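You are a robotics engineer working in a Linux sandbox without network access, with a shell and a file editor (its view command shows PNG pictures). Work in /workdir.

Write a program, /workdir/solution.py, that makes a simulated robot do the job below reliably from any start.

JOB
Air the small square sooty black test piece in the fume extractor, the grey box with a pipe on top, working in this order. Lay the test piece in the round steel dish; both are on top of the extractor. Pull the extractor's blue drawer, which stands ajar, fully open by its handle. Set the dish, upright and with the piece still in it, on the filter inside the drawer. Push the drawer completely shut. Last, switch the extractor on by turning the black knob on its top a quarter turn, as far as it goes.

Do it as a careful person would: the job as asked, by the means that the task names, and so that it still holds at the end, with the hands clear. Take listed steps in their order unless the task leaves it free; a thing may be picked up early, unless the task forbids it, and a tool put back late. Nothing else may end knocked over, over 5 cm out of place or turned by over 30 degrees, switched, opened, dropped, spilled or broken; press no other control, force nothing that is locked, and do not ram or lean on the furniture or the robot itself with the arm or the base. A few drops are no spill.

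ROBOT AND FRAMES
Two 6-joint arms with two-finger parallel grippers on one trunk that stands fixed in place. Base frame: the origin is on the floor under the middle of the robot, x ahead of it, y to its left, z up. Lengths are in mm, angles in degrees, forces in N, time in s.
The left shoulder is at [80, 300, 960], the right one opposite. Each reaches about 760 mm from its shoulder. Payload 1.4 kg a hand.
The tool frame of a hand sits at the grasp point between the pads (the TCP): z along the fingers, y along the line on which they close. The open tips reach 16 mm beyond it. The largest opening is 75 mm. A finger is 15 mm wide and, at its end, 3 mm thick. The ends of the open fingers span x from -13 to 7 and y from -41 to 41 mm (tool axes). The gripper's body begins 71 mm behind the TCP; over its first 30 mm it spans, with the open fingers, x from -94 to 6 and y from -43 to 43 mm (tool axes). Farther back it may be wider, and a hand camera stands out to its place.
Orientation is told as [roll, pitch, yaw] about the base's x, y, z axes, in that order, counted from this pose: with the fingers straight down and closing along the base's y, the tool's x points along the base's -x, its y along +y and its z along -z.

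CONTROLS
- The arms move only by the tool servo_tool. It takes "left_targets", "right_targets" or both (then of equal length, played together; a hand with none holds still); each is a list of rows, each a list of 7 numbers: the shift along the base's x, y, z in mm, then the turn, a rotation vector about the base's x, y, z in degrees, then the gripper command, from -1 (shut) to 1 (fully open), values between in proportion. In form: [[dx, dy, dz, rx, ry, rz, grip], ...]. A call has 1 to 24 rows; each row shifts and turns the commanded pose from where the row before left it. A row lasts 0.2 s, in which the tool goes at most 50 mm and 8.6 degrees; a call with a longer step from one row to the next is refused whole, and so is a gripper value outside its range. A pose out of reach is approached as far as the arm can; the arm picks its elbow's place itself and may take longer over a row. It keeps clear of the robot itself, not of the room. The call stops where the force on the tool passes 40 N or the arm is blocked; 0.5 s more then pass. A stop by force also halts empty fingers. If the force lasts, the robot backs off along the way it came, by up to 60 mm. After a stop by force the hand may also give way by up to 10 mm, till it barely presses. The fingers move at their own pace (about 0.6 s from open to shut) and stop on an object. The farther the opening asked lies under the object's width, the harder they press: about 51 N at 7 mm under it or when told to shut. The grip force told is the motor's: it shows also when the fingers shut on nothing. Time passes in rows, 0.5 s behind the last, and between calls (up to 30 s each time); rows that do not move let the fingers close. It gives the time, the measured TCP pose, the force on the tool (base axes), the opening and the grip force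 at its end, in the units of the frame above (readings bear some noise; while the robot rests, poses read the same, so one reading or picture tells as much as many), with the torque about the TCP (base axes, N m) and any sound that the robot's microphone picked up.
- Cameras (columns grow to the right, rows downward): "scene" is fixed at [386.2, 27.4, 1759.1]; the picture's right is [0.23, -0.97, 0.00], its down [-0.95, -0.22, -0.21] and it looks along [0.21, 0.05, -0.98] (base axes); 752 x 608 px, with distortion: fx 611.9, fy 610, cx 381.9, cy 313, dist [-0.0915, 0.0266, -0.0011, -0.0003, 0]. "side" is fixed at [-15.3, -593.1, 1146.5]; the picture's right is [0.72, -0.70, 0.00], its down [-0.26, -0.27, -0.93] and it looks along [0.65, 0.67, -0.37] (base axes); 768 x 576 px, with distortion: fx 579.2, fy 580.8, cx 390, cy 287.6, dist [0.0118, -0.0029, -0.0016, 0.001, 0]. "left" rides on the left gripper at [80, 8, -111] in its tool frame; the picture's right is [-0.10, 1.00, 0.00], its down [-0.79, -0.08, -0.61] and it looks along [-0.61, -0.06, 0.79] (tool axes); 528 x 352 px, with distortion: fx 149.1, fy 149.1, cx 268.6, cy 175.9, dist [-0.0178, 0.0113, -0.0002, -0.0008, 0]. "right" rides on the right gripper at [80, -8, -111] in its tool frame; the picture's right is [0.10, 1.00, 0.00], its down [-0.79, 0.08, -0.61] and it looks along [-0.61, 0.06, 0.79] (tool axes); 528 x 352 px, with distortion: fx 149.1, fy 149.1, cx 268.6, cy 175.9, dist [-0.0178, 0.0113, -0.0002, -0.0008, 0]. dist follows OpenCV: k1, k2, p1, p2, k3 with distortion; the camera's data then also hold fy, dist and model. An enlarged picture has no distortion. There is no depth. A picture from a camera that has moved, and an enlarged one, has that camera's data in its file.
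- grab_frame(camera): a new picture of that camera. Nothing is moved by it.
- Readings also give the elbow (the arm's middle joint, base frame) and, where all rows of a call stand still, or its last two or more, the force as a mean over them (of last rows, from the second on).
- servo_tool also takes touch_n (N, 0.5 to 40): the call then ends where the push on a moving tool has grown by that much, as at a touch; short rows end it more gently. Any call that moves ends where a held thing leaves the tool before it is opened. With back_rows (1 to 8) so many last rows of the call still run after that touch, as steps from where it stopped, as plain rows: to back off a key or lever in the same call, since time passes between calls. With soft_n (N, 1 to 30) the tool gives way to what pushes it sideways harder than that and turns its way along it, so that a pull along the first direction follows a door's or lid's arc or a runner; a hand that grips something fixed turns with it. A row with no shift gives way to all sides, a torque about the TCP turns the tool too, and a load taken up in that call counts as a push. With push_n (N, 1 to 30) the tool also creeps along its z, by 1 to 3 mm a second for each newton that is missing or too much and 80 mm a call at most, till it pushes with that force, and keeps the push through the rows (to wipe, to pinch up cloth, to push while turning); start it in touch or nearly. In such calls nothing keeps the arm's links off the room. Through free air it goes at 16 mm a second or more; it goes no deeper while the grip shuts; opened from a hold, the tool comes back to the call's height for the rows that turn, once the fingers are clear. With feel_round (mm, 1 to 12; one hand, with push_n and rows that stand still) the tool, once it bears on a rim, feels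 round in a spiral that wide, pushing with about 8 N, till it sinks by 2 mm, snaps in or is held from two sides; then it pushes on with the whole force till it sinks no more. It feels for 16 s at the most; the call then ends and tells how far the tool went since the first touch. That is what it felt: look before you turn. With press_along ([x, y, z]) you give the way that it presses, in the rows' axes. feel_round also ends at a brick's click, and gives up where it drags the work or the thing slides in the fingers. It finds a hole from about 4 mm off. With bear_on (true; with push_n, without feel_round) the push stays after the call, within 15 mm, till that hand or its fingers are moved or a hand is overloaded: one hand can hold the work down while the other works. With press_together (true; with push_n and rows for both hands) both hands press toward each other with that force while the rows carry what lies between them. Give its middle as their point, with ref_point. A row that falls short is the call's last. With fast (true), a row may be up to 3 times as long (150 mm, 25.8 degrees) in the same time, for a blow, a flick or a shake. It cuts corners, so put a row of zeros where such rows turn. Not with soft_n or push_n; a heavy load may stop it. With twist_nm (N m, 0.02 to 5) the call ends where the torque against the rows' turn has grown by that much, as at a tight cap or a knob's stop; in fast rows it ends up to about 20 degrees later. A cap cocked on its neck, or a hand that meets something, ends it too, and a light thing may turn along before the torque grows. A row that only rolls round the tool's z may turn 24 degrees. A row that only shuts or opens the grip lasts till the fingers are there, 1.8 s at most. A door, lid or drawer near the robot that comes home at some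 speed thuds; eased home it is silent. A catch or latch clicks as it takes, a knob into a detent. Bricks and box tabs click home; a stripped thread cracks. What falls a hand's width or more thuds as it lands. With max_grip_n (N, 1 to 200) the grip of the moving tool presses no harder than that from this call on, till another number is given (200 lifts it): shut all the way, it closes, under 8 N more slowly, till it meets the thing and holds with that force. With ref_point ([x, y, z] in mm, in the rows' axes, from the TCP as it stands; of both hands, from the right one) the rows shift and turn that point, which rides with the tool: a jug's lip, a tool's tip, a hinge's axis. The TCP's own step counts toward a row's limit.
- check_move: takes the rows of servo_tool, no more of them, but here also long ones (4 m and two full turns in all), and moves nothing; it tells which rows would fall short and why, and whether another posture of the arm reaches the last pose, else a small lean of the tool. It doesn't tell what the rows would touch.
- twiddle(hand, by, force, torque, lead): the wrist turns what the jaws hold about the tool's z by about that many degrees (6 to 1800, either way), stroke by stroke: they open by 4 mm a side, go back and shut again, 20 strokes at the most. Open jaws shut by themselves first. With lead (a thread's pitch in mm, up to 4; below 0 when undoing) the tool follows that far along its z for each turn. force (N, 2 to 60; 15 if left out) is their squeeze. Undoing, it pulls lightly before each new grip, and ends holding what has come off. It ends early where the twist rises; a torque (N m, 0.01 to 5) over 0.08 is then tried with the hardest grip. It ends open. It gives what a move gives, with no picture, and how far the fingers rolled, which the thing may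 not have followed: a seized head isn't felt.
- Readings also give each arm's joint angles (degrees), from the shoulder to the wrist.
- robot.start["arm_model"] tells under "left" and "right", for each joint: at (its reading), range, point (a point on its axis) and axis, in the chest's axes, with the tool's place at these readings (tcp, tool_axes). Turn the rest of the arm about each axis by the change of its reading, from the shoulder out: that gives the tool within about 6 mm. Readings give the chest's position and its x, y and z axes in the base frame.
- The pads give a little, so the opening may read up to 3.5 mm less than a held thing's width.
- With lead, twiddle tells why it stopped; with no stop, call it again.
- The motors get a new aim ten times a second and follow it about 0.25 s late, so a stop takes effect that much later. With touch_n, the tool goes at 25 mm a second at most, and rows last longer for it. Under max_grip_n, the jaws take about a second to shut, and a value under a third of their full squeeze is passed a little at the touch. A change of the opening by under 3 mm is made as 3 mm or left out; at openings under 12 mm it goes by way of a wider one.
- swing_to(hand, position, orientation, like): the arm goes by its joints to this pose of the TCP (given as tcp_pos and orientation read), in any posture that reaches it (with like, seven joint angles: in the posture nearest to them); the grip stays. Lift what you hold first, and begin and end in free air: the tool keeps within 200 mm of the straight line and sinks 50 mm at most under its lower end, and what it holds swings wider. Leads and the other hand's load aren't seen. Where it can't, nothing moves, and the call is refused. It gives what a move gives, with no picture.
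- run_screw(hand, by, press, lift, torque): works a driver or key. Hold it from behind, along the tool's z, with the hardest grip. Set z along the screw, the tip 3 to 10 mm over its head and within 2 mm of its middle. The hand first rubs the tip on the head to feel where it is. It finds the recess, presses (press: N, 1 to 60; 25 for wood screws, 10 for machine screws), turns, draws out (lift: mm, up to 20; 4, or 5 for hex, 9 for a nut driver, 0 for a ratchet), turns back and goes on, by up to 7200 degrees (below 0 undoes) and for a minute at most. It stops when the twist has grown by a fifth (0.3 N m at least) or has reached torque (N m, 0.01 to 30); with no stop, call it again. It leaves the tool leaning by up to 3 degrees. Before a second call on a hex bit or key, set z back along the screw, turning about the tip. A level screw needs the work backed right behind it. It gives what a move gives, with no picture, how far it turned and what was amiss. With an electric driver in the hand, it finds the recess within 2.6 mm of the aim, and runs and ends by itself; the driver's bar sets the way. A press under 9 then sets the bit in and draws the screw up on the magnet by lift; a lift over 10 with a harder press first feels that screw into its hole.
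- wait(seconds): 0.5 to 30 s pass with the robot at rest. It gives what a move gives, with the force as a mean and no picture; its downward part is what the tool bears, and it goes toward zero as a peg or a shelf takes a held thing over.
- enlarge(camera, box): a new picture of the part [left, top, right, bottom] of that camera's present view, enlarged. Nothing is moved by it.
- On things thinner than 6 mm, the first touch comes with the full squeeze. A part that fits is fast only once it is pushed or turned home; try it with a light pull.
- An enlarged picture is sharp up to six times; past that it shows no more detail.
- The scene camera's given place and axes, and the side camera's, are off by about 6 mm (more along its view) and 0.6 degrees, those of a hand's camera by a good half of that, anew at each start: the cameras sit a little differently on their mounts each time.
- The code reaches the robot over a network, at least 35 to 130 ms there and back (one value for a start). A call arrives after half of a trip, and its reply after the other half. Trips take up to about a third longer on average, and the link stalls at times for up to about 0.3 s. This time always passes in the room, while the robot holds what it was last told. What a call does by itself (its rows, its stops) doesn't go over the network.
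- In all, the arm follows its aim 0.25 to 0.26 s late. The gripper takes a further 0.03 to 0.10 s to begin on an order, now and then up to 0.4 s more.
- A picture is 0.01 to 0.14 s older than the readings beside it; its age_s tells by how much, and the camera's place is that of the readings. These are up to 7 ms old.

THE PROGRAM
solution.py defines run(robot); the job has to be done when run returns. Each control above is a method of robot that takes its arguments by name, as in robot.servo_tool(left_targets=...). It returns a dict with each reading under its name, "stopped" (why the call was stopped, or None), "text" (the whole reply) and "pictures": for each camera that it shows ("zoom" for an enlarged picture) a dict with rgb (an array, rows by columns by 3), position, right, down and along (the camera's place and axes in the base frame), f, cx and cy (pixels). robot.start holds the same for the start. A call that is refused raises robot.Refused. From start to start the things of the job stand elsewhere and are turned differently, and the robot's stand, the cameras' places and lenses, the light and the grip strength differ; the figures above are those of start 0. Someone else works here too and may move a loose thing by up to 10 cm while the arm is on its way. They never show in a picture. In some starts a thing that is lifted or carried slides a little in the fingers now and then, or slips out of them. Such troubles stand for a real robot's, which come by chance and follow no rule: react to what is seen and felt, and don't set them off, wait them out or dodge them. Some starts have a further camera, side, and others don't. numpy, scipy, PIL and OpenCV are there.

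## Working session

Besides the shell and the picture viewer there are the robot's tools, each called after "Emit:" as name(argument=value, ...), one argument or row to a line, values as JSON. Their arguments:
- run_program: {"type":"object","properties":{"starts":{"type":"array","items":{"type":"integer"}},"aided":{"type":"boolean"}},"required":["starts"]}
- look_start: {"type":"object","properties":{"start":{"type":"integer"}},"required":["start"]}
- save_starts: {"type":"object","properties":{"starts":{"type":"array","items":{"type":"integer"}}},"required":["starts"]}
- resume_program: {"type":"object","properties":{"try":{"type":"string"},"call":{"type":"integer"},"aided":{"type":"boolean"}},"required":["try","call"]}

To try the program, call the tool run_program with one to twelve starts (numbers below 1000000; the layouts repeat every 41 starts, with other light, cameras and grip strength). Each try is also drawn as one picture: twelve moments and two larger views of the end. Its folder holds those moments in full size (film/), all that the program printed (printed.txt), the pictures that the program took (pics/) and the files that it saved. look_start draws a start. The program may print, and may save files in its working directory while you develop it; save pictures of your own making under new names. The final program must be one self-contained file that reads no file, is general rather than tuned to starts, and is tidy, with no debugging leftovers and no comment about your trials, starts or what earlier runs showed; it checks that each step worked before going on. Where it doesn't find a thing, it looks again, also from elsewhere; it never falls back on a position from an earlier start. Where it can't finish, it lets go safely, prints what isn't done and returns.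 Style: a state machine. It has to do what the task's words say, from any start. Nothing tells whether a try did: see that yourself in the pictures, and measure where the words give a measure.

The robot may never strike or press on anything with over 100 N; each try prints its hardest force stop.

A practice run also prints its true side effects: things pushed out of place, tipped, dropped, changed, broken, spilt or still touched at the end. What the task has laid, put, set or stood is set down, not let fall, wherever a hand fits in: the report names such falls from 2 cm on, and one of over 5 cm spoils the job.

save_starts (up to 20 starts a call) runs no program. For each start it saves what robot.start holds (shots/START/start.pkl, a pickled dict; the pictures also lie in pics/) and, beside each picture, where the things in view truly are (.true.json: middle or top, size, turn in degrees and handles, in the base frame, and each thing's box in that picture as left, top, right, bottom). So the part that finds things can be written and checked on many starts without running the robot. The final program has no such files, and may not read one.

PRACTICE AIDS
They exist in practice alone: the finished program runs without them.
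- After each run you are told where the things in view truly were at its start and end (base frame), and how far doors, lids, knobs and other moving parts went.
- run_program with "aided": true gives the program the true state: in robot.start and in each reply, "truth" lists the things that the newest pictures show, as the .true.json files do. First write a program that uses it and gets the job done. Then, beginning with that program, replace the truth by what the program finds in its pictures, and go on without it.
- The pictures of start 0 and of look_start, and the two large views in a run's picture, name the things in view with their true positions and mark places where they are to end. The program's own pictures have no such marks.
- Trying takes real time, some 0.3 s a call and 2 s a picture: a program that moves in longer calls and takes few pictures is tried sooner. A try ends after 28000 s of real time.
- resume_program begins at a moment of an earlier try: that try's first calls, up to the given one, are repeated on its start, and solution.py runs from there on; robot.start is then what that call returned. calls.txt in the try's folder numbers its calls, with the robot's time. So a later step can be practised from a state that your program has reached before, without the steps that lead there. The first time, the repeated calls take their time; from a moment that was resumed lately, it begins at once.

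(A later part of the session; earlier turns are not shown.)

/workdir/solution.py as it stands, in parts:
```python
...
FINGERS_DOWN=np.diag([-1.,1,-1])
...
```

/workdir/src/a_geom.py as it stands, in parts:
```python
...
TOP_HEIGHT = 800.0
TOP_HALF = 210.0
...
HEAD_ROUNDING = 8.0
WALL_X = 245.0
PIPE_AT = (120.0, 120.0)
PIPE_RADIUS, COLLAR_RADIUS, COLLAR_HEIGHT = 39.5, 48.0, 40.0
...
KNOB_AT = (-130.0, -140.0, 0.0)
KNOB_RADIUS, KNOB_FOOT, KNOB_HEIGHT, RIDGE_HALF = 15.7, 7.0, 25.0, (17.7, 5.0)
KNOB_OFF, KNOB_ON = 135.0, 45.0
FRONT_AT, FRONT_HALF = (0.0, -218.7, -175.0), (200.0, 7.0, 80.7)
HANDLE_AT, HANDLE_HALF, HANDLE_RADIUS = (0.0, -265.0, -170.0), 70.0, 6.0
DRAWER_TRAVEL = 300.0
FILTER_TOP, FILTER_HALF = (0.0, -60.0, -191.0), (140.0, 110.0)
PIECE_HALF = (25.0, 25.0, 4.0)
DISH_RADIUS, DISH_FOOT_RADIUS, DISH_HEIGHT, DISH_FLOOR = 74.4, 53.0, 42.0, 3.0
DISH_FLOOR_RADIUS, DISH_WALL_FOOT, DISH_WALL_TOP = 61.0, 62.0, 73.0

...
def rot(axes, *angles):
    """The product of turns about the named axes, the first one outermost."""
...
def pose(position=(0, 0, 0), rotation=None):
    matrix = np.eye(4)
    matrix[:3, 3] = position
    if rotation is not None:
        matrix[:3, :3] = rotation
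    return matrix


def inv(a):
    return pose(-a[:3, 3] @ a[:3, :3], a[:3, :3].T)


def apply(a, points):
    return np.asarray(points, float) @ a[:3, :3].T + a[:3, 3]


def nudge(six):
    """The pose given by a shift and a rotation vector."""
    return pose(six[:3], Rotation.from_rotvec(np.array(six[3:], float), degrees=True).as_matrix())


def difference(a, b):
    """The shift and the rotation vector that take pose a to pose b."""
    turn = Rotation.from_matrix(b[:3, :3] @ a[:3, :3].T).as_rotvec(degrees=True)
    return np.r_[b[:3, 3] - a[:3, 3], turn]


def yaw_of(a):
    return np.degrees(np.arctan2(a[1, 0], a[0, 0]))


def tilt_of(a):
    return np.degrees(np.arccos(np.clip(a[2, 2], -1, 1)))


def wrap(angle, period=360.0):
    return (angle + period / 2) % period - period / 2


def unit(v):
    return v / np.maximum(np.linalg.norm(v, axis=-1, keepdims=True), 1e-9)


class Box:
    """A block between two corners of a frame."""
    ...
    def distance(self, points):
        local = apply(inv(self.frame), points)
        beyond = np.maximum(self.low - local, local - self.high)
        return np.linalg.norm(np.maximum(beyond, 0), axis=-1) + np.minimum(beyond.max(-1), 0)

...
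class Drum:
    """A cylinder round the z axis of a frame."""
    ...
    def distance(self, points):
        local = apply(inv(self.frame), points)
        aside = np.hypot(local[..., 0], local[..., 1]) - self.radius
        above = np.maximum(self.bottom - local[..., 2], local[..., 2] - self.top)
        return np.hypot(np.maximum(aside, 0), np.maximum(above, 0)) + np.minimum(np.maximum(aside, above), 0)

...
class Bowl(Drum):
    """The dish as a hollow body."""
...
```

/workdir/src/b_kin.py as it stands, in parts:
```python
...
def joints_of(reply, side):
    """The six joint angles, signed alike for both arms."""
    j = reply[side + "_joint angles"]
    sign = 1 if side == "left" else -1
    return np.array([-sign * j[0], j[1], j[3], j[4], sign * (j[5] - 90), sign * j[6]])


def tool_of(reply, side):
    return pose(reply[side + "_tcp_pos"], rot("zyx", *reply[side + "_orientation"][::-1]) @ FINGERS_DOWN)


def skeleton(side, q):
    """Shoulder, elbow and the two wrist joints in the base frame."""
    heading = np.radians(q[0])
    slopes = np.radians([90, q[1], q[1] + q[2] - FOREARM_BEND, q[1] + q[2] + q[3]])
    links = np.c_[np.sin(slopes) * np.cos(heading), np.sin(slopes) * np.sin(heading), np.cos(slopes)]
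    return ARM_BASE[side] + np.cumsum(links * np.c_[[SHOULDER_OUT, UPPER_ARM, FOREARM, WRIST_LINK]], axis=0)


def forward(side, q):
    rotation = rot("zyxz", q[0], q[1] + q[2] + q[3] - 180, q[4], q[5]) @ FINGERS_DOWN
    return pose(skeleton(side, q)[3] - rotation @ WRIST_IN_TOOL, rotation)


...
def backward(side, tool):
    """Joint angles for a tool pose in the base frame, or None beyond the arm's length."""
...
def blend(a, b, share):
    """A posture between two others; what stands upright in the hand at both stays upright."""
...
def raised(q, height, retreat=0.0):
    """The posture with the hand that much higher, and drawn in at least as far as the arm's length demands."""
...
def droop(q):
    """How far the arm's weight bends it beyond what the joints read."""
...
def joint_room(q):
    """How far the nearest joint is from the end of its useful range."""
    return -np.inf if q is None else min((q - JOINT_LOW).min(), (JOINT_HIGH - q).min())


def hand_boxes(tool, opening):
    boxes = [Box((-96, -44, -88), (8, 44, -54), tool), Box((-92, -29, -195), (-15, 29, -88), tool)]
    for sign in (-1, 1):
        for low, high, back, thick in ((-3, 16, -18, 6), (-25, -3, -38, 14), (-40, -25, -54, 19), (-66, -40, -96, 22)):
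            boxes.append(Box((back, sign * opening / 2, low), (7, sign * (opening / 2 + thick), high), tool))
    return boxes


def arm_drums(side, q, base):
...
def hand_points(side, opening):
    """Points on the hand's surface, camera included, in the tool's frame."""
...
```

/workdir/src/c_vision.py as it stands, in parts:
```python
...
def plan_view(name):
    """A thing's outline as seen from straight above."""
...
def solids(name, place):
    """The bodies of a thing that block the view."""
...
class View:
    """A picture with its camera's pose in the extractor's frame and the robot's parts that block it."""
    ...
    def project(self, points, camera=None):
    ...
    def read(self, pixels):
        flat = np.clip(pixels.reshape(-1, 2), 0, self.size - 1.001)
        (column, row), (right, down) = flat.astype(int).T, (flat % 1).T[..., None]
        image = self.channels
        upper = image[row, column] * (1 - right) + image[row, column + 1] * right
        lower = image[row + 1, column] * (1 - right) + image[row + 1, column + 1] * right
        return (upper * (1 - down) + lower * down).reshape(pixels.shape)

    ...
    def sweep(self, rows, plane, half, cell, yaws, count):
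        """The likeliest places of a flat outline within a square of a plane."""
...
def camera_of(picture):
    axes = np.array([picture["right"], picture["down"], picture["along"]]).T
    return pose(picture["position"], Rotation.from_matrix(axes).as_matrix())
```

View /workdir/my/s.png

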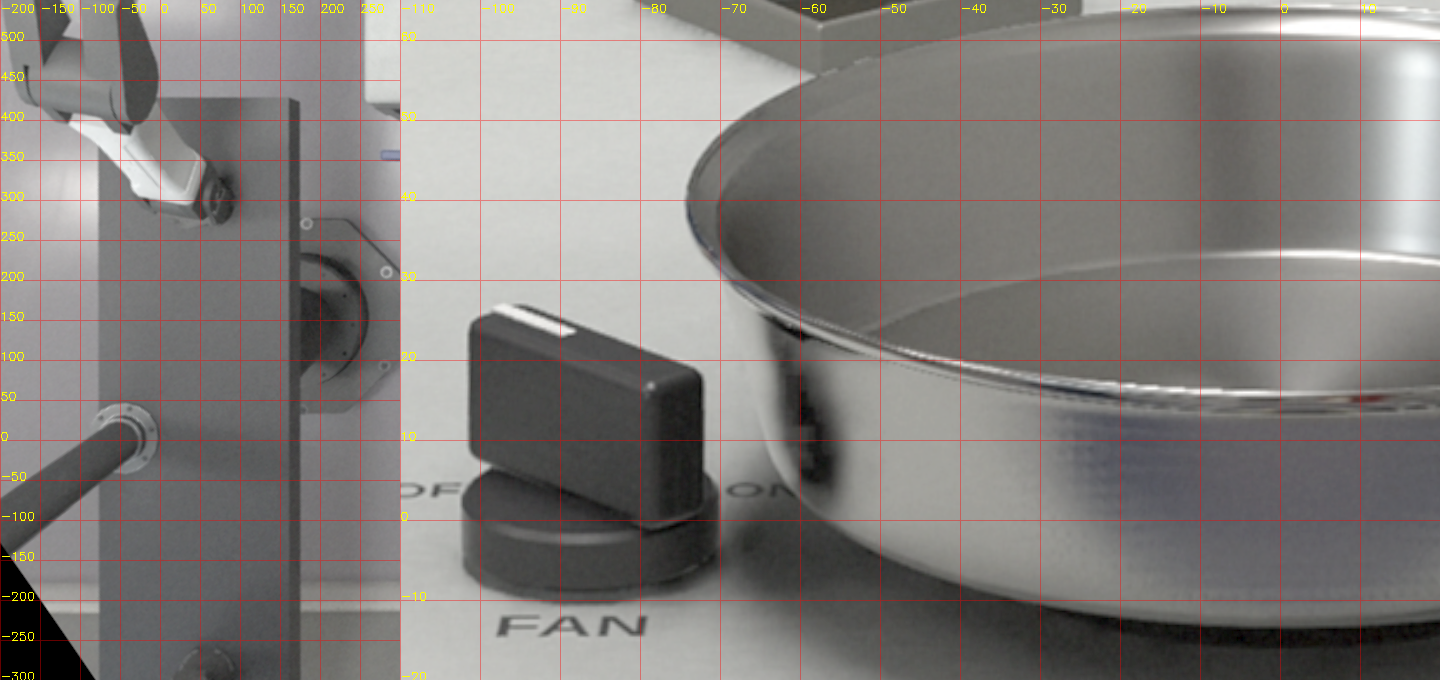

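```bash
cd /workdir; python3 - <<'E'
s=open('src/a_geom.py').read()
s=s.replace("74.4, 53.0, 42.0, 3.0","74.2, 53.4, 42.3, 13.0").replace("61.0, 62.0, 73.0","63.0, 62.0, 73.0")
s=s.replace("WALL_X = 245.0\n","WORK_ROOM_RIGHT, WORK_ROOM_FRONT = 245.0, -775.0\n")
s=s.replace("DRAWER_TRAVEL = 300.0\n","DRAWER_TRAVEL = 300.0\nTRAY_HALF, TRAY_RIM = 175.0, -170.0\n")
open('src/a_geom.py','w').write(s)
E
cat > src/d_arm.py <<'E'
# -------------------------------------------------------------------------------------- arms

class Setback(Exception):
    """A step has not worked."""


class Arm:
    """One arm. It learns from its own camera where the hand truly is, and makes up for sticking joints.

    A posture holds the joints' true angles; the readings differ from it by offsets and droop.
    """

    def __init__(self, robot, side, base):
        self.robot, self.side, self.told_base = robot, side, base
        self.reply = robot.start
        self.aim = tool_of(robot.start, side)
        self.play = np.zeros(6)
        self.gap = WIDEST
        self.mount = inv(self.aim) @ camera_of(robot.start["pictures"][side])
        self.mount_known = False
        self.errors = np.zeros(12)
        self.doubt = np.diag(np.square([0.7, 0.9, 1.2, 2.2, 2.2, 2.2, 11, 11, 7, 0.3, 0.3, 0.8]))
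        self.base = base
        self.home = self.reading

    @property
    def reading(self):
        return joints_of(self.reply, self.side)

    @property
    def posture(self):
        return self.posture_at(self.reading)

    @property
    def tool(self):
        return self.tool_at(self.posture)

    @property
    def opening(self):
        return self.reply[self.side + "_opening"]

    @property
    def shoulder(self):
        return apply(self.base, ARM_BASE[self.side])

    def posture_at(self, reading):
        return reading + self.errors[:6] + droop(reading)

    def reading_at(self, posture):
        return posture - self.errors[:6] - droop(posture - self.errors[:6])

    def tool_at(self, posture):
        return self.base @ forward(self.side, posture)

    def room(self, posture):
        return -np.inf if posture is None else joint_room(self.reading_at(posture))

    def solve(self, tool, room=0.0):
        """The posture for a tool pose, or None if it leaves the joints less room than that."""
        posture = backward(self.side, inv(self.base) @ tool)
        return posture if self.room(posture) >= room else None

    def bearing(self, point):
        return np.degrees(np.arctan2(*(point - self.shoulder)[1::-1]))

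    def sensitivity(self):
        """How the tool's pose, in its own axes, changes with each unknown error."""
        moved = [self.base @ nudge(step[6:]) @ forward(self.side, self.posture + step[:6]) for step in 0.01 * np.eye(12)]
        return 100 * np.array([difference(np.eye(4), inv(self.tool) @ tool) for tool in moved]).T

    def spread(self):
        slopes = self.sensitivity()
        return np.hypot(np.sqrt(np.diag(slopes @ self.doubt @ slopes.T)), [3, 3, 3, 0.7, 0.7, 0.7])

    def learn(self, seen_tool, information):
        """One step of a Kalman filter over the joints' offsets and the base's place."""
        slopes = self.sensitivity()
        self.doubt[:6, :6] += np.diag(np.square([0.15, 0.12, 0.15, 0.25, 0.25, 0.2]))
        noise = 3 * np.linalg.inv(information + 1e-4 * np.eye(6)) + np.diag(np.square([0.4] * 3 + [0.12] * 3))
        gain = self.doubt @ slopes.T @ np.linalg.inv(slopes @ self.doubt @ slopes.T + noise)
        self.errors += gain @ difference(np.eye(4), inv(self.tool) @ seen_tool)
        self.doubt -= gain @ slopes @ self.doubt
        self.base = self.told_base @ nudge(self.errors[6:])

    def lead(self):
        """How far each joint's command lies from its reading."""
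        commanded = backward(self.side, self.aim)
        return np.zeros(6) if commanded is None else commanded - self.reading

    def send(self, aims, **options):
        """Run the commanded pose through these poses. Tells whether the call ran to its end."""
        before, lead, poses = self.reading, self.lead(), [self.aim, *aims]
        rows = [[*map(float, difference(a, b)), 2 * self.gap / WIDEST - 1] for a, b in zip(poses, poses[1:])]
        self.reply = self.robot.servo_tool(**{self.side + "_targets": rows}, **options)
        self.aim = poses[-1]
        if self.reply["stopped"]:
            there = tool_of(self.reply, self.side)
            along = [pose(a[:3, 3] + share * row[:3], (nudge(share * row[:6]) @ a)[:3, :3])
                     for a, row in zip(poses, np.array(rows)) for share in np.linspace(0, 1, 21)]
            self.aim = min(along, key=lambda aim: np.linalg.norm(difference(aim, there)))
        self.play = np.clip(self.play + self.lead() - lead, -1.3 * STICTION, 1.3 * STICTION)
        return not self.reply["stopped"]

    def follow(self, postures, pace, strain=1.5, **options):
        """Go through the postures at pace mm a row, keeping at most strain degrees of the joints' present load."""
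        postures = [self.posture, *postures]
        path = np.array([self.reading] + [self.reading_at(blend(a, b, share)) for a, b in zip(postures, postures[1:])
                                          for share in np.linspace(0, 1, 17)[1:]])
        load, play = self.lead() - self.play, self.play
        commands = [path[0] + self.lead()]
        for count, (a, b) in enumerate(zip(path, path[1:]), 1):
            play = np.clip(play + 2.5 * (b - a), np.minimum(play, -STICTION), np.maximum(play, STICTION))
            eased = load + min(count / 8, 1) * (np.clip(load, -strain, strain) - load)
            commands.append(np.clip(b + eased + play, JOINT_LOW - 3, JOINT_HIGH + 3))
        poses = [forward(self.side, command) for command in commands]
        steps = np.array([difference(a, b) for a, b in zip(poses, poses[1:])])
        rows = np.maximum(np.linalg.norm(steps[:, :3], axis=1) / pace,
                          np.linalg.norm(steps[:, 3:], axis=1) / min(0.3 * pace, 5.0))
        clock = np.r_[0, np.cumsum(rows + 1e-6)]
        stops = np.linspace(0, clock[-1], int(clock[-1] / 23) + 2)
        for begin, end in zip(stops, stops[1:]):
            times = begin + (end - begin) * np.sin(np.linspace(0, np.pi / 2, int(end - begin) + 3)[1:]) ** 2
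            aims = np.array([np.interp(times, clock, joint) for joint in np.transpose(commands)]).T
            if not self.send([forward(self.side, aim) for aim in aims], **options):
                return False
        return True

    def move(self, postures, pace, strain=1.5):
        if not self.follow(postures, pace, strain):
            raise Setback(f"the {self.side} arm was stopped: {self.reply['stopped']}")

    def reach(self, tool, pace=10.0, within=None, strain=1.5):
        """Go to a nearby tool pose and, if asked, correct until the hand rests within so many mm of it."""
        posture = self.solve(tool, -2.0)
        if posture is None:
            raise Setback(f"a pose is out of the {self.side} arm's reach")
        self.move([posture], pace, strain)
        for _ in range(5 if within else 0):
            miss = difference(self.tool, tool)
            if np.linalg.norm(miss[:3]) < within and np.linalg.norm(miss[3:]) < 0.7 * within:
                break
            self.move([posture], pace, strain + 2)

    def grip(self, gap, force=200.0):
        self.gap = gap
        self.send([self.aim] * 6, max_grip_n=force)

    def bodies(self):
        camera = Box((0, -22, -138), (104, 22, -104), self.tool)
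        return [*hand_boxes(self.tool, self.opening), camera, *arm_drums(self.side, self.posture, self.base)]


E
cat > src/e_scene.py <<'E'
# ------------------------------------------------------------------------------------- scene

FREEDOM = {"drawer": (0, 1, 0, 0, 0, 0), "knob": (0, 0, 0, 0, 0, 2), "dish": (1, 1, 0, 0, 0, 0),
           "piece": (1, 1, 0, 0, 0, 1.5)}
ENOUGH = {"extractor": (0.42, 30), "drawer": (0.42, 15), "knob": (0.5, 20), "dish": (0.42, 45), "piece": (0.66, 24)}


def holds(fit, name):
    support, count = ENOUGH[name]
    return fit.support[name] >= support and fit.seen[name] >= count


def merit(fit, name):
    return (fit.support[name] - 0.3) * fit.seen[name]


class Scene:
    """What the cameras have told about the extractor, the things on it and the arms."""

    def __init__(self, robot):
        self.robot = robot
        self.places = {"extractor": np.eye(4)}
        self.cameras = {}
        self.arms = {}

    def picture(self, camera):
        return self.robot.grab_frame(camera=camera)["pictures"][camera]

    def find_extractor(self, pictures, reply):
        """Place the fixed cameras and the robot's base in the extractor's frame. Gives the base, or None."""
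        def view_from(picture, base):
            screens = [body for side in ARM_BASE for body in arm_drums(side, joints_of(reply, side), base)
                       + hand_boxes(base @ tool_of(reply, side), WIDEST)]
            return View(picture, base @ camera_of(picture), screens)

        def fitted(picture, base, spread):
            view = view_from(picture, base)
            return view.fit({"extractor": np.eye(4)}, {"camera": spread}, np.eye(4))

        level = pose((300, 0, TOP_HEIGHT))
        guesses = [(fitted(picture, inv(guess), (8, 8, 8, 0.6, 0.6, 1.5)), picture) for picture in pictures.values()
                   for guess in view_from(picture, np.eye(4)).sweep(plan_view("extractor"), level, 900, 8, range(0, 360, 3), 4)]
        fit, picture = max(guesses, key=lambda guess: merit(guess[0], "extractor"))
        if merit(fit, "extractor") < 40:
            return None
        bases = []
        for name, other in pictures.items():
            own = fitted(other, fit.camera @ inv(camera_of(picture)), (15, 15, 12, 0.8, 0.8, 1.0))
            if holds(own, "extractor"):
                self.cameras[name] = own.camera
                bases.append(camera_of(other) @ inv(own.camera))
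        self.cameras = dict(sorted(self.cameras.items(), key=lambda item: -unit(item[1][:3, 3])[2]))
        mean = np.mean(bases, axis=0)
        return inv(pose((*mean[:2, 3], TOP_HEIGHT), rot("z", yaw_of(mean))))

    def fixed_view(self, name):
        return View(self.picture(name), self.cameras[name], [body for arm in self.arms.values() for body in arm.bodies()])

    def hand_view(self, arm, without=()):
        """A picture from the hand. Where the extractor lies in it tells the arm where it truly is."""
        picture = self.picture(arm.side)
        if not arm.mount_known and arm.opening > WIDEST - 1:
            fit = View(picture, arm.mount).fit({"fingers": np.eye(4)}, {"camera": (3, 3, 4.5, 0.3, 0.3, 0.3)})
            if fit.support["fingers"] > 0.5:
                arm.mount, arm.mount_known = fit.camera, True
        others = [body for other in self.arms.values() if other is not arm for body in other.bodies()]
        places = {name: place for name, place in self.places.items() if name not in without}
        spreads = {name: 1.5 * np.array(FREEDOM[name]) for name in places if name in FREEDOM}
        view = View(picture, arm.tool @ arm.mount, hand_boxes(arm.tool, arm.opening) + others
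                    + [body for name in without for body in solids(name, self.places[name])])
        fit = view.fit(places, {"camera": arm.spread(), **spreads}, arm.tool)
        view.trusted = holds(fit, "extractor")
        if view.trusted:
            tool = fit.camera @ inv(arm.mount)
            arm.learn(tool, fit.information)
            view.camera, view.screens = fit.camera, hand_boxes(tool, arm.opening) + others
        return view

    def guesses(self, view, name):
        """Places from which to look for a thing that isn't where it was."""
        if name == "drawer":
            return [pose(-out * Y) for out in np.arange(0, DRAWER_TRAVEL + 1, 20)]
        if name == "knob":
            return [pose(KNOB_AT, rot("z", angle)) for angle in np.linspace(KNOB_ON, KNOB_OFF, 5)]
        planes = [(np.eye(4), TOP_HALF)]
        if self.drawer_out > DRAWER_TRAVEL / 2:
            planes.append((self.filter, FILTER_HALF[0]))
        if name == "piece" and "dish" in self.places:
            planes.append((self.places["dish"] @ pose(DISH_FLOOR * Z), 36))
        yaws = range(0, 90, 6) if name == "piece" else [0]
        return [guess for plane, half in planes for guess in view.sweep(plan_view(name), plane, half, 3, yaws, 2)]

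    def spot(self, view, name):
        """Find a thing in a view and note its place. Tells whether it was found."""
        known = [self.places[name]] if name in self.places else []
        fits = [view.fit({**self.places, name: guess}, {name: 6 * np.array(FREEDOM[name])})
                for guess in known + self.guesses(view, name)]
        fits = [fit for fit in fits if holds(fit, name)]
        if fits:
            self.places[name] = max(fits, key=lambda fit: merit(fit, name)).places[name]
        return bool(fits)

    @property
    def drawer_out(self):
        return -self.places["drawer"][1, 3] if "drawer" in self.places else 0.0

    @property
    def filter(self):
        return self.places["drawer"] @ pose(FILTER_TOP)

    def obstacles(self, arm, **moved):
        """Everything that an arm has to keep off, by name."""
        places, pipe, far = {**self.places, **moved}, pose(np.r_[PIPE_AT, 0]), 3000
        found = {"extractor": [Box((-TOP_HALF, -TOP_HALF, -TOP_HEIGHT), (TOP_HALF, TOP_HALF, 0))],
                 "room": [Drum(COLLAR_RADIUS + 5, 0, far, pipe), Box((WORK_ROOM_RIGHT, -far, -far), (far, far, far)),
                          Box((15, -far, -far), (far, WORK_ROOM_FRONT, far))],
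                 "robot": [Box((-85, -430, 835), (165, 430, 898), arm.base), Drum(80, 0, far, arm.base)]
                 + [body for other in self.arms.values() if other is not arm for body in other.bodies()],
                 "knob": [Drum(RIDGE_HALF[0] + 1, 0, KNOB_HEIGHT, pose(KNOB_AT))]}
        if "drawer" in places:
            drawer, (_, y, z) = places["drawer"], HANDLE_AT
            found["drawer"] = [Box(np.subtract(FRONT_AT, FRONT_HALF), np.add(FRONT_AT, FRONT_HALF), drawer)] + [
                Box((sign * (TRAY_HALF - 8), -TOP_HALF, -250), (sign * (TRAY_HALF + 8), 100, TRAY_RIM), drawer) for sign in (-1, 1)]
            found["filter"] = [Box((-TRAY_HALF, -TOP_HALF, -250), (TRAY_HALF, 100, FILTER_TOP[2]), drawer)]
            found["handle"] = [Box((-HANDLE_HALF - HANDLE_RADIUS, y - HANDLE_RADIUS, z - HANDLE_RADIUS),
                                   (HANDLE_HALF + HANDLE_RADIUS, FRONT_AT[1], z + HANDLE_RADIUS), drawer)]
        if "dish" in places:
            found["dish"] = [Bowl(places["dish"])]
            found["dish floor"] = [Drum(DISH_FLOOR_RADIUS, 0, DISH_FLOOR, places["dish"])]
        if "piece" in places:
            found["piece"] = [Box((-PIECE_HALF[0], -PIECE_HALF[1], 0), np.multiply(PIECE_HALF, (1, 1, 2)), places["piece"])]
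        return found


E
cat > src/f_plan.py <<'E'
# ---------------------------------------------------------------------------------- planning

def clearance(arm, posture, opening, obstacles, touching=(), ignoring=(), load=None):
    """The least distance of the arm, and of the points of its load, from the obstacles.

    The fingertips and the load may come near those named in touching.
    """
    local = hand_points(arm.side, opening)
    tips = local[:, 2] > -20
    if load is not None:
        local, tips = np.vstack([local, load]), np.r_[tips, np.ones(len(load), bool)]
    _, elbow, wrist, hand = apply(arm.base, skeleton(arm.side, posture))
    motor = hand + 40 * arm.base[:3, :3] @ rot("zy", posture[0], posture[1:4].sum() - 180) @ X
    links = np.vstack([np.linspace(elbow, wrist, 6), hand, motor])
    points = np.vstack([apply(arm.tool_at(posture), local), links])
    radii, tips = np.r_[np.zeros(len(local)), np.full(len(links), 42.0)], np.r_[tips, np.zeros(len(links), bool)]
    least = np.inf
    for name, bodies in obstacles.items():
        chosen = ~tips if name in touching else slice(None)
        for body in bodies if name not in ignoring else ():
            least = min(least, (body.distance(points[chosen]) - radii[chosen]).min())
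    return least


def route(arm, goal, obstacles, margin, load=None):
    """The lowest way to a posture that keeps the margin, or as much of it as its ends allow."""
    start, opening = arm.posture, arm.opening
    ends = [(arm.tool_at(end), clearance(arm, end, opening, obstacles, load=load)) for end in (start, goal)]

    def slack(way, worst):
        least = np.inf
        for a, b in zip([start, *way], way):
            step = difference(arm.tool_at(a), arm.tool_at(b))
            count = int(np.linalg.norm(step[:3]) / 14 + np.abs(b - a).max() / 8) + 2
            for share in np.linspace(0, 1, count)[1:]:
                posture = blend(a, b, share)
                tool = arm.tool_at(posture)
                wanted = min(margin, *(free - 1 + 0.15 * np.linalg.norm(difference(end, tool)) for end, free in ends))
                least = min(least, clearance(arm, posture, opening, obstacles, load=load) - wanted, 3 * (arm.room(posture) + 3))
                if least <= worst:
                    return least
        return least

    heights = [end[2, 3] for end, _ in ends]
    ways = [[goal]]
    for extra, retreat in sorted(itertools.product((0, 20, 40, 70, 110, 170, 240, 320), (0, 70, 150)), key=sum):
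        over = [raised(end, max(heights) + extra - height, retreat) for end, height in zip((start, goal), heights)]
        if load is None:
            over = [arm.posture_at(np.clip(arm.reading_at(via), JOINT_LOW, JOINT_HIGH)) for via in over]
        ways.append([*over, goal])
    best, most = None, -0.5 * margin
    for way in ways:
        value = slack(way, most)
        if value > most:
            best, most = way, value
        if most >= 0:
            break
    return best


def hand_pose(point, azimuth, tilt, bank=0.0, roll=0.0, at=(0, 0, 0)):
    """The tool pose that has its own point `at` on `point`, with the fingers tilted toward the azimuth."""
    rotation = rot("zxyz", azimuth, bank, -tilt, roll) @ FINGERS_DOWN
    return pose(point - rotation @ at, rotation)


def lifted(tool, height):
    return pose(height * Z) @ tool


def backed(tool, distance):
    return tool @ pose(-distance * Z)


def best_of(candidates):
    """The choice of the best-rated (rating, choice) pair, or None."""
    return max(candidates, key=lambda pair: pair[0], default=(0, None))[1]


def handle_grips(scene, arm, end):
    """Rated ways to hold the handle over the drawer's whole run, as tool poses on the shut drawer."""
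    stages = [pose(-out * Y) for out in np.linspace(scene.drawer_out, end, 4)]
    obstacles = [scene.obstacles(arm, drawer=stage) for stage in stages]
    for azimuth, lean, tilt, aside in itertools.product((0, 180), range(20, 91, 10), range(-20, 51, 10), (-25, 0, 25)):
        grip = hand_pose(HANDLE_AT + aside * X, azimuth, tilt, lean if azimuth == 0 else -lean, at=(-6, 0, -2))
        postures = [arm.solve(stage @ grip, 4.0) for stage in stages]
        postures += [arm.solve(backed(stages[k] @ grip, 55), 2.0) for k in (0, -1)]
        if any(posture is None for posture in postures):
            continue
        free = min(clearance(arm, posture, HANDLE_GAP, around, ("drawer",), ("handle",))
                   for posture, around in zip(postures, obstacles + [obstacles[0], obstacles[-1]]))
        if free > 8:
            room = min(map(arm.room, postures))
            lever = abs(arm.shoulder[0] - aside)
            yield min(free, 25) + min(room, 15) - 0.15 * abs(tilt - 10) - 0.1 * abs(aside) - 0.04 * lever, (arm, grip)


HANDLE_GAP = 36.0


E
cat > src/g_job.py <<'E'
# --------------------------------------------------------------------------------------- job

class Job:
    def __init__(self, robot):
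        self.robot = robot
        self.scene = Scene(robot)

    def travel(self, arm, goal, margin=25.0, pace=30.0, load=None):
        way = route(arm, goal, self.scene.obstacles(arm), margin, load)
        if way is None:
            raise Setback(f"the {arm.side} arm has no clear way")
        arm.move(way, pace)

    def survey(self):
        scene = self.scene
        pictures = {name: picture for name, picture in self.robot.start["pictures"].items() if name not in ARM_BASE}
        base = scene.find_extractor(pictures, self.robot.start)
        scene.arms = {side: Arm(self.robot, side, base) for side in ARM_BASE}
        views = [scene.fixed_view(name) for name in scene.cameras]
        for name in ("drawer", "dish", "piece", "knob"):
            any(scene.spot(view, name) for view in views)
        for arm in scene.arms.values():
            scene.hand_view(arm)


E
cat > src/z_dev.py <<'E'

# ======================= development wrapper
import pickle, time, traceback
np.set_printoptions(precision=1, suppress=True, linewidth=220)
LOG = []; REC = []; TRUTH = {}; CTX = {}
def log(*a): LOG.append(' '.join(str(x) for x in a))
def r1(a): return np.round(a, 1).tolist()
def true_E():
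    if 'E' not in CTX:
        if 'extractor switch' not in TRUTH: return None
        a = -unit(np.array(TRUTH['filter drawer']['axis'], float)); R = np.array([[a[1], -a[0], 0], a, Z]).T
        CTX['E'] = pose(TRUTH['extractor switch']['pivot'] - R @ KNOB_AT, R)
    return CTX['E']
def true_str(name):
    E = true_E()
    t = TRUTH.get({'piece': 'sooty test piece', 'dish': 'steel parts dish', 'drawer': 'filter drawer', 'knob': 'extractor switch'}[name])
    if E is None or t is None: return ''
    if 'now' in t: return f"true {t['now']}"
    return f"true {r1(apply(inv(E), t['centre']) - Z * (4 if name == 'piece' else 21))} yaw {wrap(t['yaw'] - yaw_of(E), 90):.0f} tilt {t['tilt']}"
def place_str(p): return f"{r1(p[:3, 3])} yaw {wrap(yaw_of(p), 180):.0f} tilt {tilt_of(p):.1f}"
class Spy:
    def __init__(s, robot):
        s._r = robot; s.start = robot.start; s.Refused = robot.Refused; s.n = 0
        for t in robot.start.get('truth', []): TRUTH[t['name']] = t
    def __getattr__(s, name):
        f = getattr(s._r, name)
        def call(**k):
            r = f(**k); s.n += 1
            for t in r.get('truth', []): TRUTH[t['name']] = t
            if name == 'servo_tool':
                side = 'left' if 'left_targets' in k else 'right'; rows = np.array(k[side + '_targets']); arm = CTX['job'].scene.arms.get(side)
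                T = arm.tool_at(arm.posture_at(joints_of(r, side))) if arm else np.eye(4)
                log(f"   #{s.n} {side[0]} n{len(rows)} d{rows[:, :3].sum(0).round().astype(int).tolist()} at {r1(T[:3, 3])} q{joints_of(r, side).round().astype(int).tolist()} F{np.round(r[side + '_ft_force']).astype(int).tolist()} tz{r[side + '_torque'][2]} o{r[side + '_opening']}", (r['stopped'] or '')[:110], *[l for l in r['text'].split('\n') if 'sound' in l or 'heard' in l])
            CTX['n'] = s.n
            return r
        return call
def wrap_all():
    fit0 = View.fit
    def fit(self, places, spreads, *a, **k):
        f = fit0(self, places, spreads, *a, **k); CTX.setdefault('fits', []).append(f); return f
    View.fit = fit
    hv0 = Scene.hand_view
    def hv(self, arm, *a, **k):
        t0 = arm.tool; v = hv0(self, arm, *a, **k); f = CTX['fits'][-1]; v.n = CTX['n']
        log(f"  #{v.n} look {arm.side[0]} {'' if v.trusted else 'UNTRUSTED'} jump {r1(difference(t0, f.camera @ inv(arm.mount)))}", *[f"{n[:2]}{f.support[n]:.2f}/{f.seen[n]}" for n in f.support])
        REC.append(('hand', v.n, arm.side, t0 @ arm.mount, v.camera, arm.tool, arm.opening, dict(self.places), dict(TRUTH)))
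        return v
    Scene.hand_view = hv
    sp0 = Scene.spot
    def sp(self, view, name, *a, **k):
        CTX['fits'] = []; before = dict(self.places); ok = sp0(self, view, name, *a, **k); F = sorted(CTX['fits'], key=lambda f: -merit(f, name))
        far = [f for f in F if np.linalg.norm(difference(f.places[name], F[0].places[name])[slice(3, 6) if name == 'knob' else slice(0, 3)]) > 8]
        n = getattr(view, 'n', None) or CTX.get('n', 0)
        log(f"  #{n} spot {name} {'hand' if hasattr(view, 'n') else 'fixed'} {ok}", *[f"{f.support[name]:.2f}/{f.seen[name]}" for f in F[:1] + far[:1]], place_str(self.places[name]) if name in self.places else '', true_str(name))
        REC.append(('spot', n, name, view.camera, [(type(b).__name__, vars(b)) for b in view.screens], before, dict(self.places), ok, dict(TRUTH)))
        return ok
    Scene.spot = sp
    init0 = Job.__init__
    def init(self, robot): CTX['job'] = self; init0(self, robot)
    Job.__init__ = init
main = globals().get('experiment') or run
def run(robot):
    wrap_all(); t = time.time()
    globals()['print'] = lambda *a: log(f'[{time.time() - t:.0f}s]', *a)
    try: main(Spy(robot))
    except Exception: log(traceback.format_exc())
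    log(f'real {time.time() - t:.0f}s')
    open('log.txt', 'w').write('\n'.join(LOG) + '\n'); pickle.dump(REC, open('rec.pkl', 'wb'))
E
cat > build.sh <<'E'
#!/bin/bash
# build.sh [dev [experiment.py]]
cd /workdir; cat src/[a-y]_*.py > solution.py
[ -n "$2" ] && cat "$2" >> solution.py
[ "$1" = dev ] && cat src/z_dev.py >> solution.py
python3 -m py_compile solution.py
E
chmod +x build.sh
cat > my/exp1.py <<'E'
def experiment(robot):
    job=Job(robot); job.survey(); scene=job.scene
    arm,grip=best_of([c for a in scene.arms.values() for c in handle_grips(scene,a,DRAWER_TRAVEL)])
    print(arm.side,r1(grip[:3]*[100,100,100,1]))
    job.travel(arm,arm.solve(backed(scene.places['drawer']@grip,55)))
    scene.spot(scene.hand_view(arm),'drawer')
    arm.gap=HANDLE_GAP
    arm.reach(backed(scene.places['drawer']@grip,35),within=4)
    arm.reach(scene.places['drawer']@grip,within=3)
    arm.grip(0)
    scene.spot(scene.hand_view(arm),'drawer')
    for k in range(14):
        y=arm.tool[1,3]
        arm.reach(pose((0,y-grip[1,3]-(25 if k else 10),0))@grip,strain=30)
        scene.spot(scene.hand_view(arm),'drawer')
        if scene.drawer_out>297 and y-arm.tool[1,3]<5: break
    arm.reach(arm.tool,strain=0)
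    arm.grip(HANDLE_GAP)
    arm.reach(backed(arm.tool,55))
    scene.spot(scene.hand_view(arm),'drawer')
    Zs=[]
    for c in scene.cameras:
        v=scene.fixed_view(c); scene.spot(v,'drawer'); px=v.project(np.array(list(itertools.product((-220,220),(-570,-150),(-250,0)))))
        Zs.append((robot.enlarge(camera=c,box=[int(x) for x in (*np.maximum(px.min(0),0),*np.minimum(px.max(0),v.size-1))])['pictures']['zoom'],v.camera))
    pickle.dump(Zs,open('zooms.pkl','wb'))
E
./build.sh dev my/exp1.py
```

```text
(no output)
```

Emit:
run_program(
  starts=[0,15],
  aided=true,
)

```text
start 0: the program ran to its end; ended at 35 s after 12 calls; force stops 0; side effects: filter drawer is still touched; picture: runs/007_start0/film.png
truly, at the start (base frame, mm): sooty test piece middle [761.0, 263.0, 804.0], turned -6.0 degrees; steel parts dish middle [655.0, 67.0, 821.0], turned -40.0 degrees; filter drawer middle [617.0, -33.0, 607.0], slid to 60.0 (shut 0.0, open 300.0); used filter middle [693.0, 42.0, 584.0], turned -45.0 degrees; extractor switch middle [587.0, 121.0, 811.0], turned to 0.0 degrees (shut 0.0, open 90.0); fire extinguisher middle [225.0, -580.0, 809.0], turned -135.0 degrees
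truly, at the end (base frame, mm): sooty test piece middle [761.0, 263.0, 804.0], turned -6.0 degrees; steel parts dish middle [655.0, 67.0, 821.0], turned -40.0 degrees; filter drawer middle [612.0, -38.0, 607.0], slid to 67.4 (shut 0.0, open 300.0); used filter middle [688.0, 37.0, 584.0], turned -45.0 degrees; extractor switch middle [587.0, 121.0, 811.0], turned to 0.0 degrees (shut 0.0, open 90.0)
truly, parts that move: filter drawer slides from 0 (shut) to 300 (open) mm: 60 at the start, 60 to 67.4 on the way, 67.4 at the end; extractor switch turns from 0 (shut) to 90 (open) degrees: 0 at the start, 0 to 0 on the way, 0 at the end

start 15: the program ran to its end; ended at 45 s after 11 calls; force stops 0; side effects: filter drawer is still touched; picture: runs/007_start15/film.png
truly, at the start (base frame, mm): sooty test piece middle [442.0, 661.0, 804.0], turned 75.0 degrees; steel parts dish middle [522.0, 520.0, 821.0], turned -13.0 degrees; filter drawer middle [510.0, 363.0, 607.0], slid to 60.0 (shut 0.0, open 300.0); used filter middle [510.0, 470.0, 584.0], turned 0.0 degrees; extractor switch middle [380.0, 450.0, 811.0], turned to 0.0 degrees (shut 0.0, open 90.0); fire extinguisher middle [619.0, -301.0, 809.0], turned -90.0 degrees
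truly, at the end (base frame, mm): sooty test piece middle [442.0, 661.0, 804.0], turned 75.0 degrees; steel parts dish middle [522.0, 520.0, 821.0], turned -13.0 degrees; filter drawer middle [510.0, 363.0, 607.0], slid to 60.0 (shut 0.0, open 300.0); used filter middle [510.0, 470.0, 584.0], turned 0.0 degrees; extractor switch middle [380.0, 450.0, 811.0], turned to 0.0 degrees (shut 0.0, open 90.0); fire extinguisher middle [619.0, -301.0, 809.0], turned -90.0 degrees
truly, parts that move: filter drawer slides from 0 (shut) to 300 (open) mm: 60 at the start, 60 to 60 on the way, 60 at the end; extractor switch turns from 0 (shut) to 90 (open) degrees: 0 at the start, 0 to 0 on the way, 0 at the end
```

```bash
cd /workdir; cat runs/007_start0/log.txt | cut -c1-150
```

```text
  #2 spot drawer fixed True 0.54/116 0.19/116 [0.0, -59.8, 0.0] yaw 0 tilt 0.0 true 60.0
  #2 spot dish fixed True 0.69/120 0.22/72 [-43.5, -127.4, 0.0] yaw 0 tilt 0.0 true [-44.4, -129.4, 0.0] yaw 5 tilt 0
  #2 spot piece fixed True 0.92/40 0.62/26 [-107.8, 84.8, 0.0] yaw 39 tilt 0.0 true [-108.1, 84.2, 0.0] yaw 39 tilt 0
  #2 spot knob fixed True 0.63/35 0.54/32 [-130.0, -140.0, 0.0] yaw -32 tilt 0.0 true 0.0
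  #3 look l  jump [-9.6, -0.6, 10.7, 2.7, -3.7, 4.1] ex0.75/53 dr0.49/116 di0.83/14 pi0.00/0 kn0.00/0
  #4 look r  jump [-6.7, 0.9, 3.0, -1.1, -1.4, 1.4] ex0.83/106 dr0.70/73 di0.43/91 pi0.84/24 kn0.68/31
[34s] right [[-98.5, 0.0, 17.4, -5.6], [11.2, 76.6, 63.3, -263.1], [-13.3, 64.3, -75.4, -172.3]]
   #5 r n15 d[121, 188, -214] at [-13.9, -356.4, -130.0] q[13, 61, 109, -31, 12, -67] F[-1, -2, 2] tz0.08 o75.1 
  #6 look r  jump [4.4, 1.6, -0.7, 0.1, -0.1, 0.2] ex0.82/46 dr0.78/54 di0.26/23 pi0.00/0 kn0.00/0
  #6 spot drawer hand True 0.78/54 0.01/16 [0.0, -59.3, 0.0] yaw 0 tilt 0.0 true 60.0
   #7 r n3 d[5, 8, -16] at [-11.0, -343.8, -144.1] q[14, 64, 105, -30, 12, -68] F[-4, -1, 5] tz0.04 o35.9 
   #8 r n5 d[18, 11, -29] at [-5.6, -323.2, -173.6] q[15, 72, 95, -28, 12, -68] F[-3, -1, 4] tz0.06 o35.9 
   #9 r n6 d[0, 0, 0] at [-5.5, -321.5, -172.7] q[15, 72, 95, -28, 12, -68] F[-3, -1, 4] tz0.05 o11.5 
  #10 look r  jump [2.9, -0.2, 0.1, -0.2, 0.1, 0.4] ex0.78/41 dr0.79/30 di0.00/0 pi0.00/0 kn0.00/0
  #10 spot drawer hand True 0.79/30 0.16/29 [0.0, -59.5, 0.0] yaw 0 tilt 0.0 true 60.0
   #11 r n4 d[-1, -9, 12] at [-2.2, -329.8, -172.2] q[14, 71, 98, -32, 11, -68] F[6, 3, -9] tz0.1 o11.5 
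  #12 look r  jump [2.0, 5.3, -1.6, 0.7, -0.0, 0.4] ex0.74/42 dr0.79/30 di0.00/0 pi0.00/0 kn0.00/0
Traceback (most recent call last):
  File "solution.py", line 1115, in run
    try: main(Spy(robot))
         ~~~~^^^^^^^^^^^^
  File "solution.py", line 1040, in experiment
    scene.spot(scene.hand_view(arm),'drawer')
    ~~~~~~~~~~^^^^^^^^^^^^^^^^^^^^^^^^^^^^^^^
  File "solution.py", line 1101, in sp
    CTX['fits'] = []; before = dict(self.places); ok = sp0(self, view, name, *a, **k); F = sorted(CTX['fits'], key=lambda f: -merit(f, name))
                                                       ~~~^^^^^^^^^^^^^^^^^^^^^^^^^^^
  File "solution.py", line 862, in spot
    fits = [view.fit({**self.places, name: guess}, {name: 6 * np.array(FREEDOM[name])})
            ~~~~~~~~^^^^^^^^^^^^^^^^^^^^^^^^^^^^^^^^^^^^^^^^^^^^^^^^^^^^^^^^^^^^^^^^^^^
  File "solution.py", line 1090, in fit
    f = fit0(self, places, spreads, *a, **k); CTX.setdefault('fits', []).append(f); return f
  File "solution.py", line 548, in fit
    shown = self.outlines(moved, camera)
  File "solution.py", line 519, in outlines
    rows = OUTLINES[name](apply(inv(place), camera[:3, 3]))
  File "solution.py", line 370, in drawer_outline
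    return np.vstack(block(np.array(FRONT_AT), FRONT_HALF, 3.0, eye, BLUE, 10))
           ~~~~~~~~~^^^^^^^^^^^^^^^^^^^^^^^^^^^^^^^^^^^^^^^^^^^^^^^^^^^^^^^^^^^
ValueError: need at least one array to concatenate

real 53s
```

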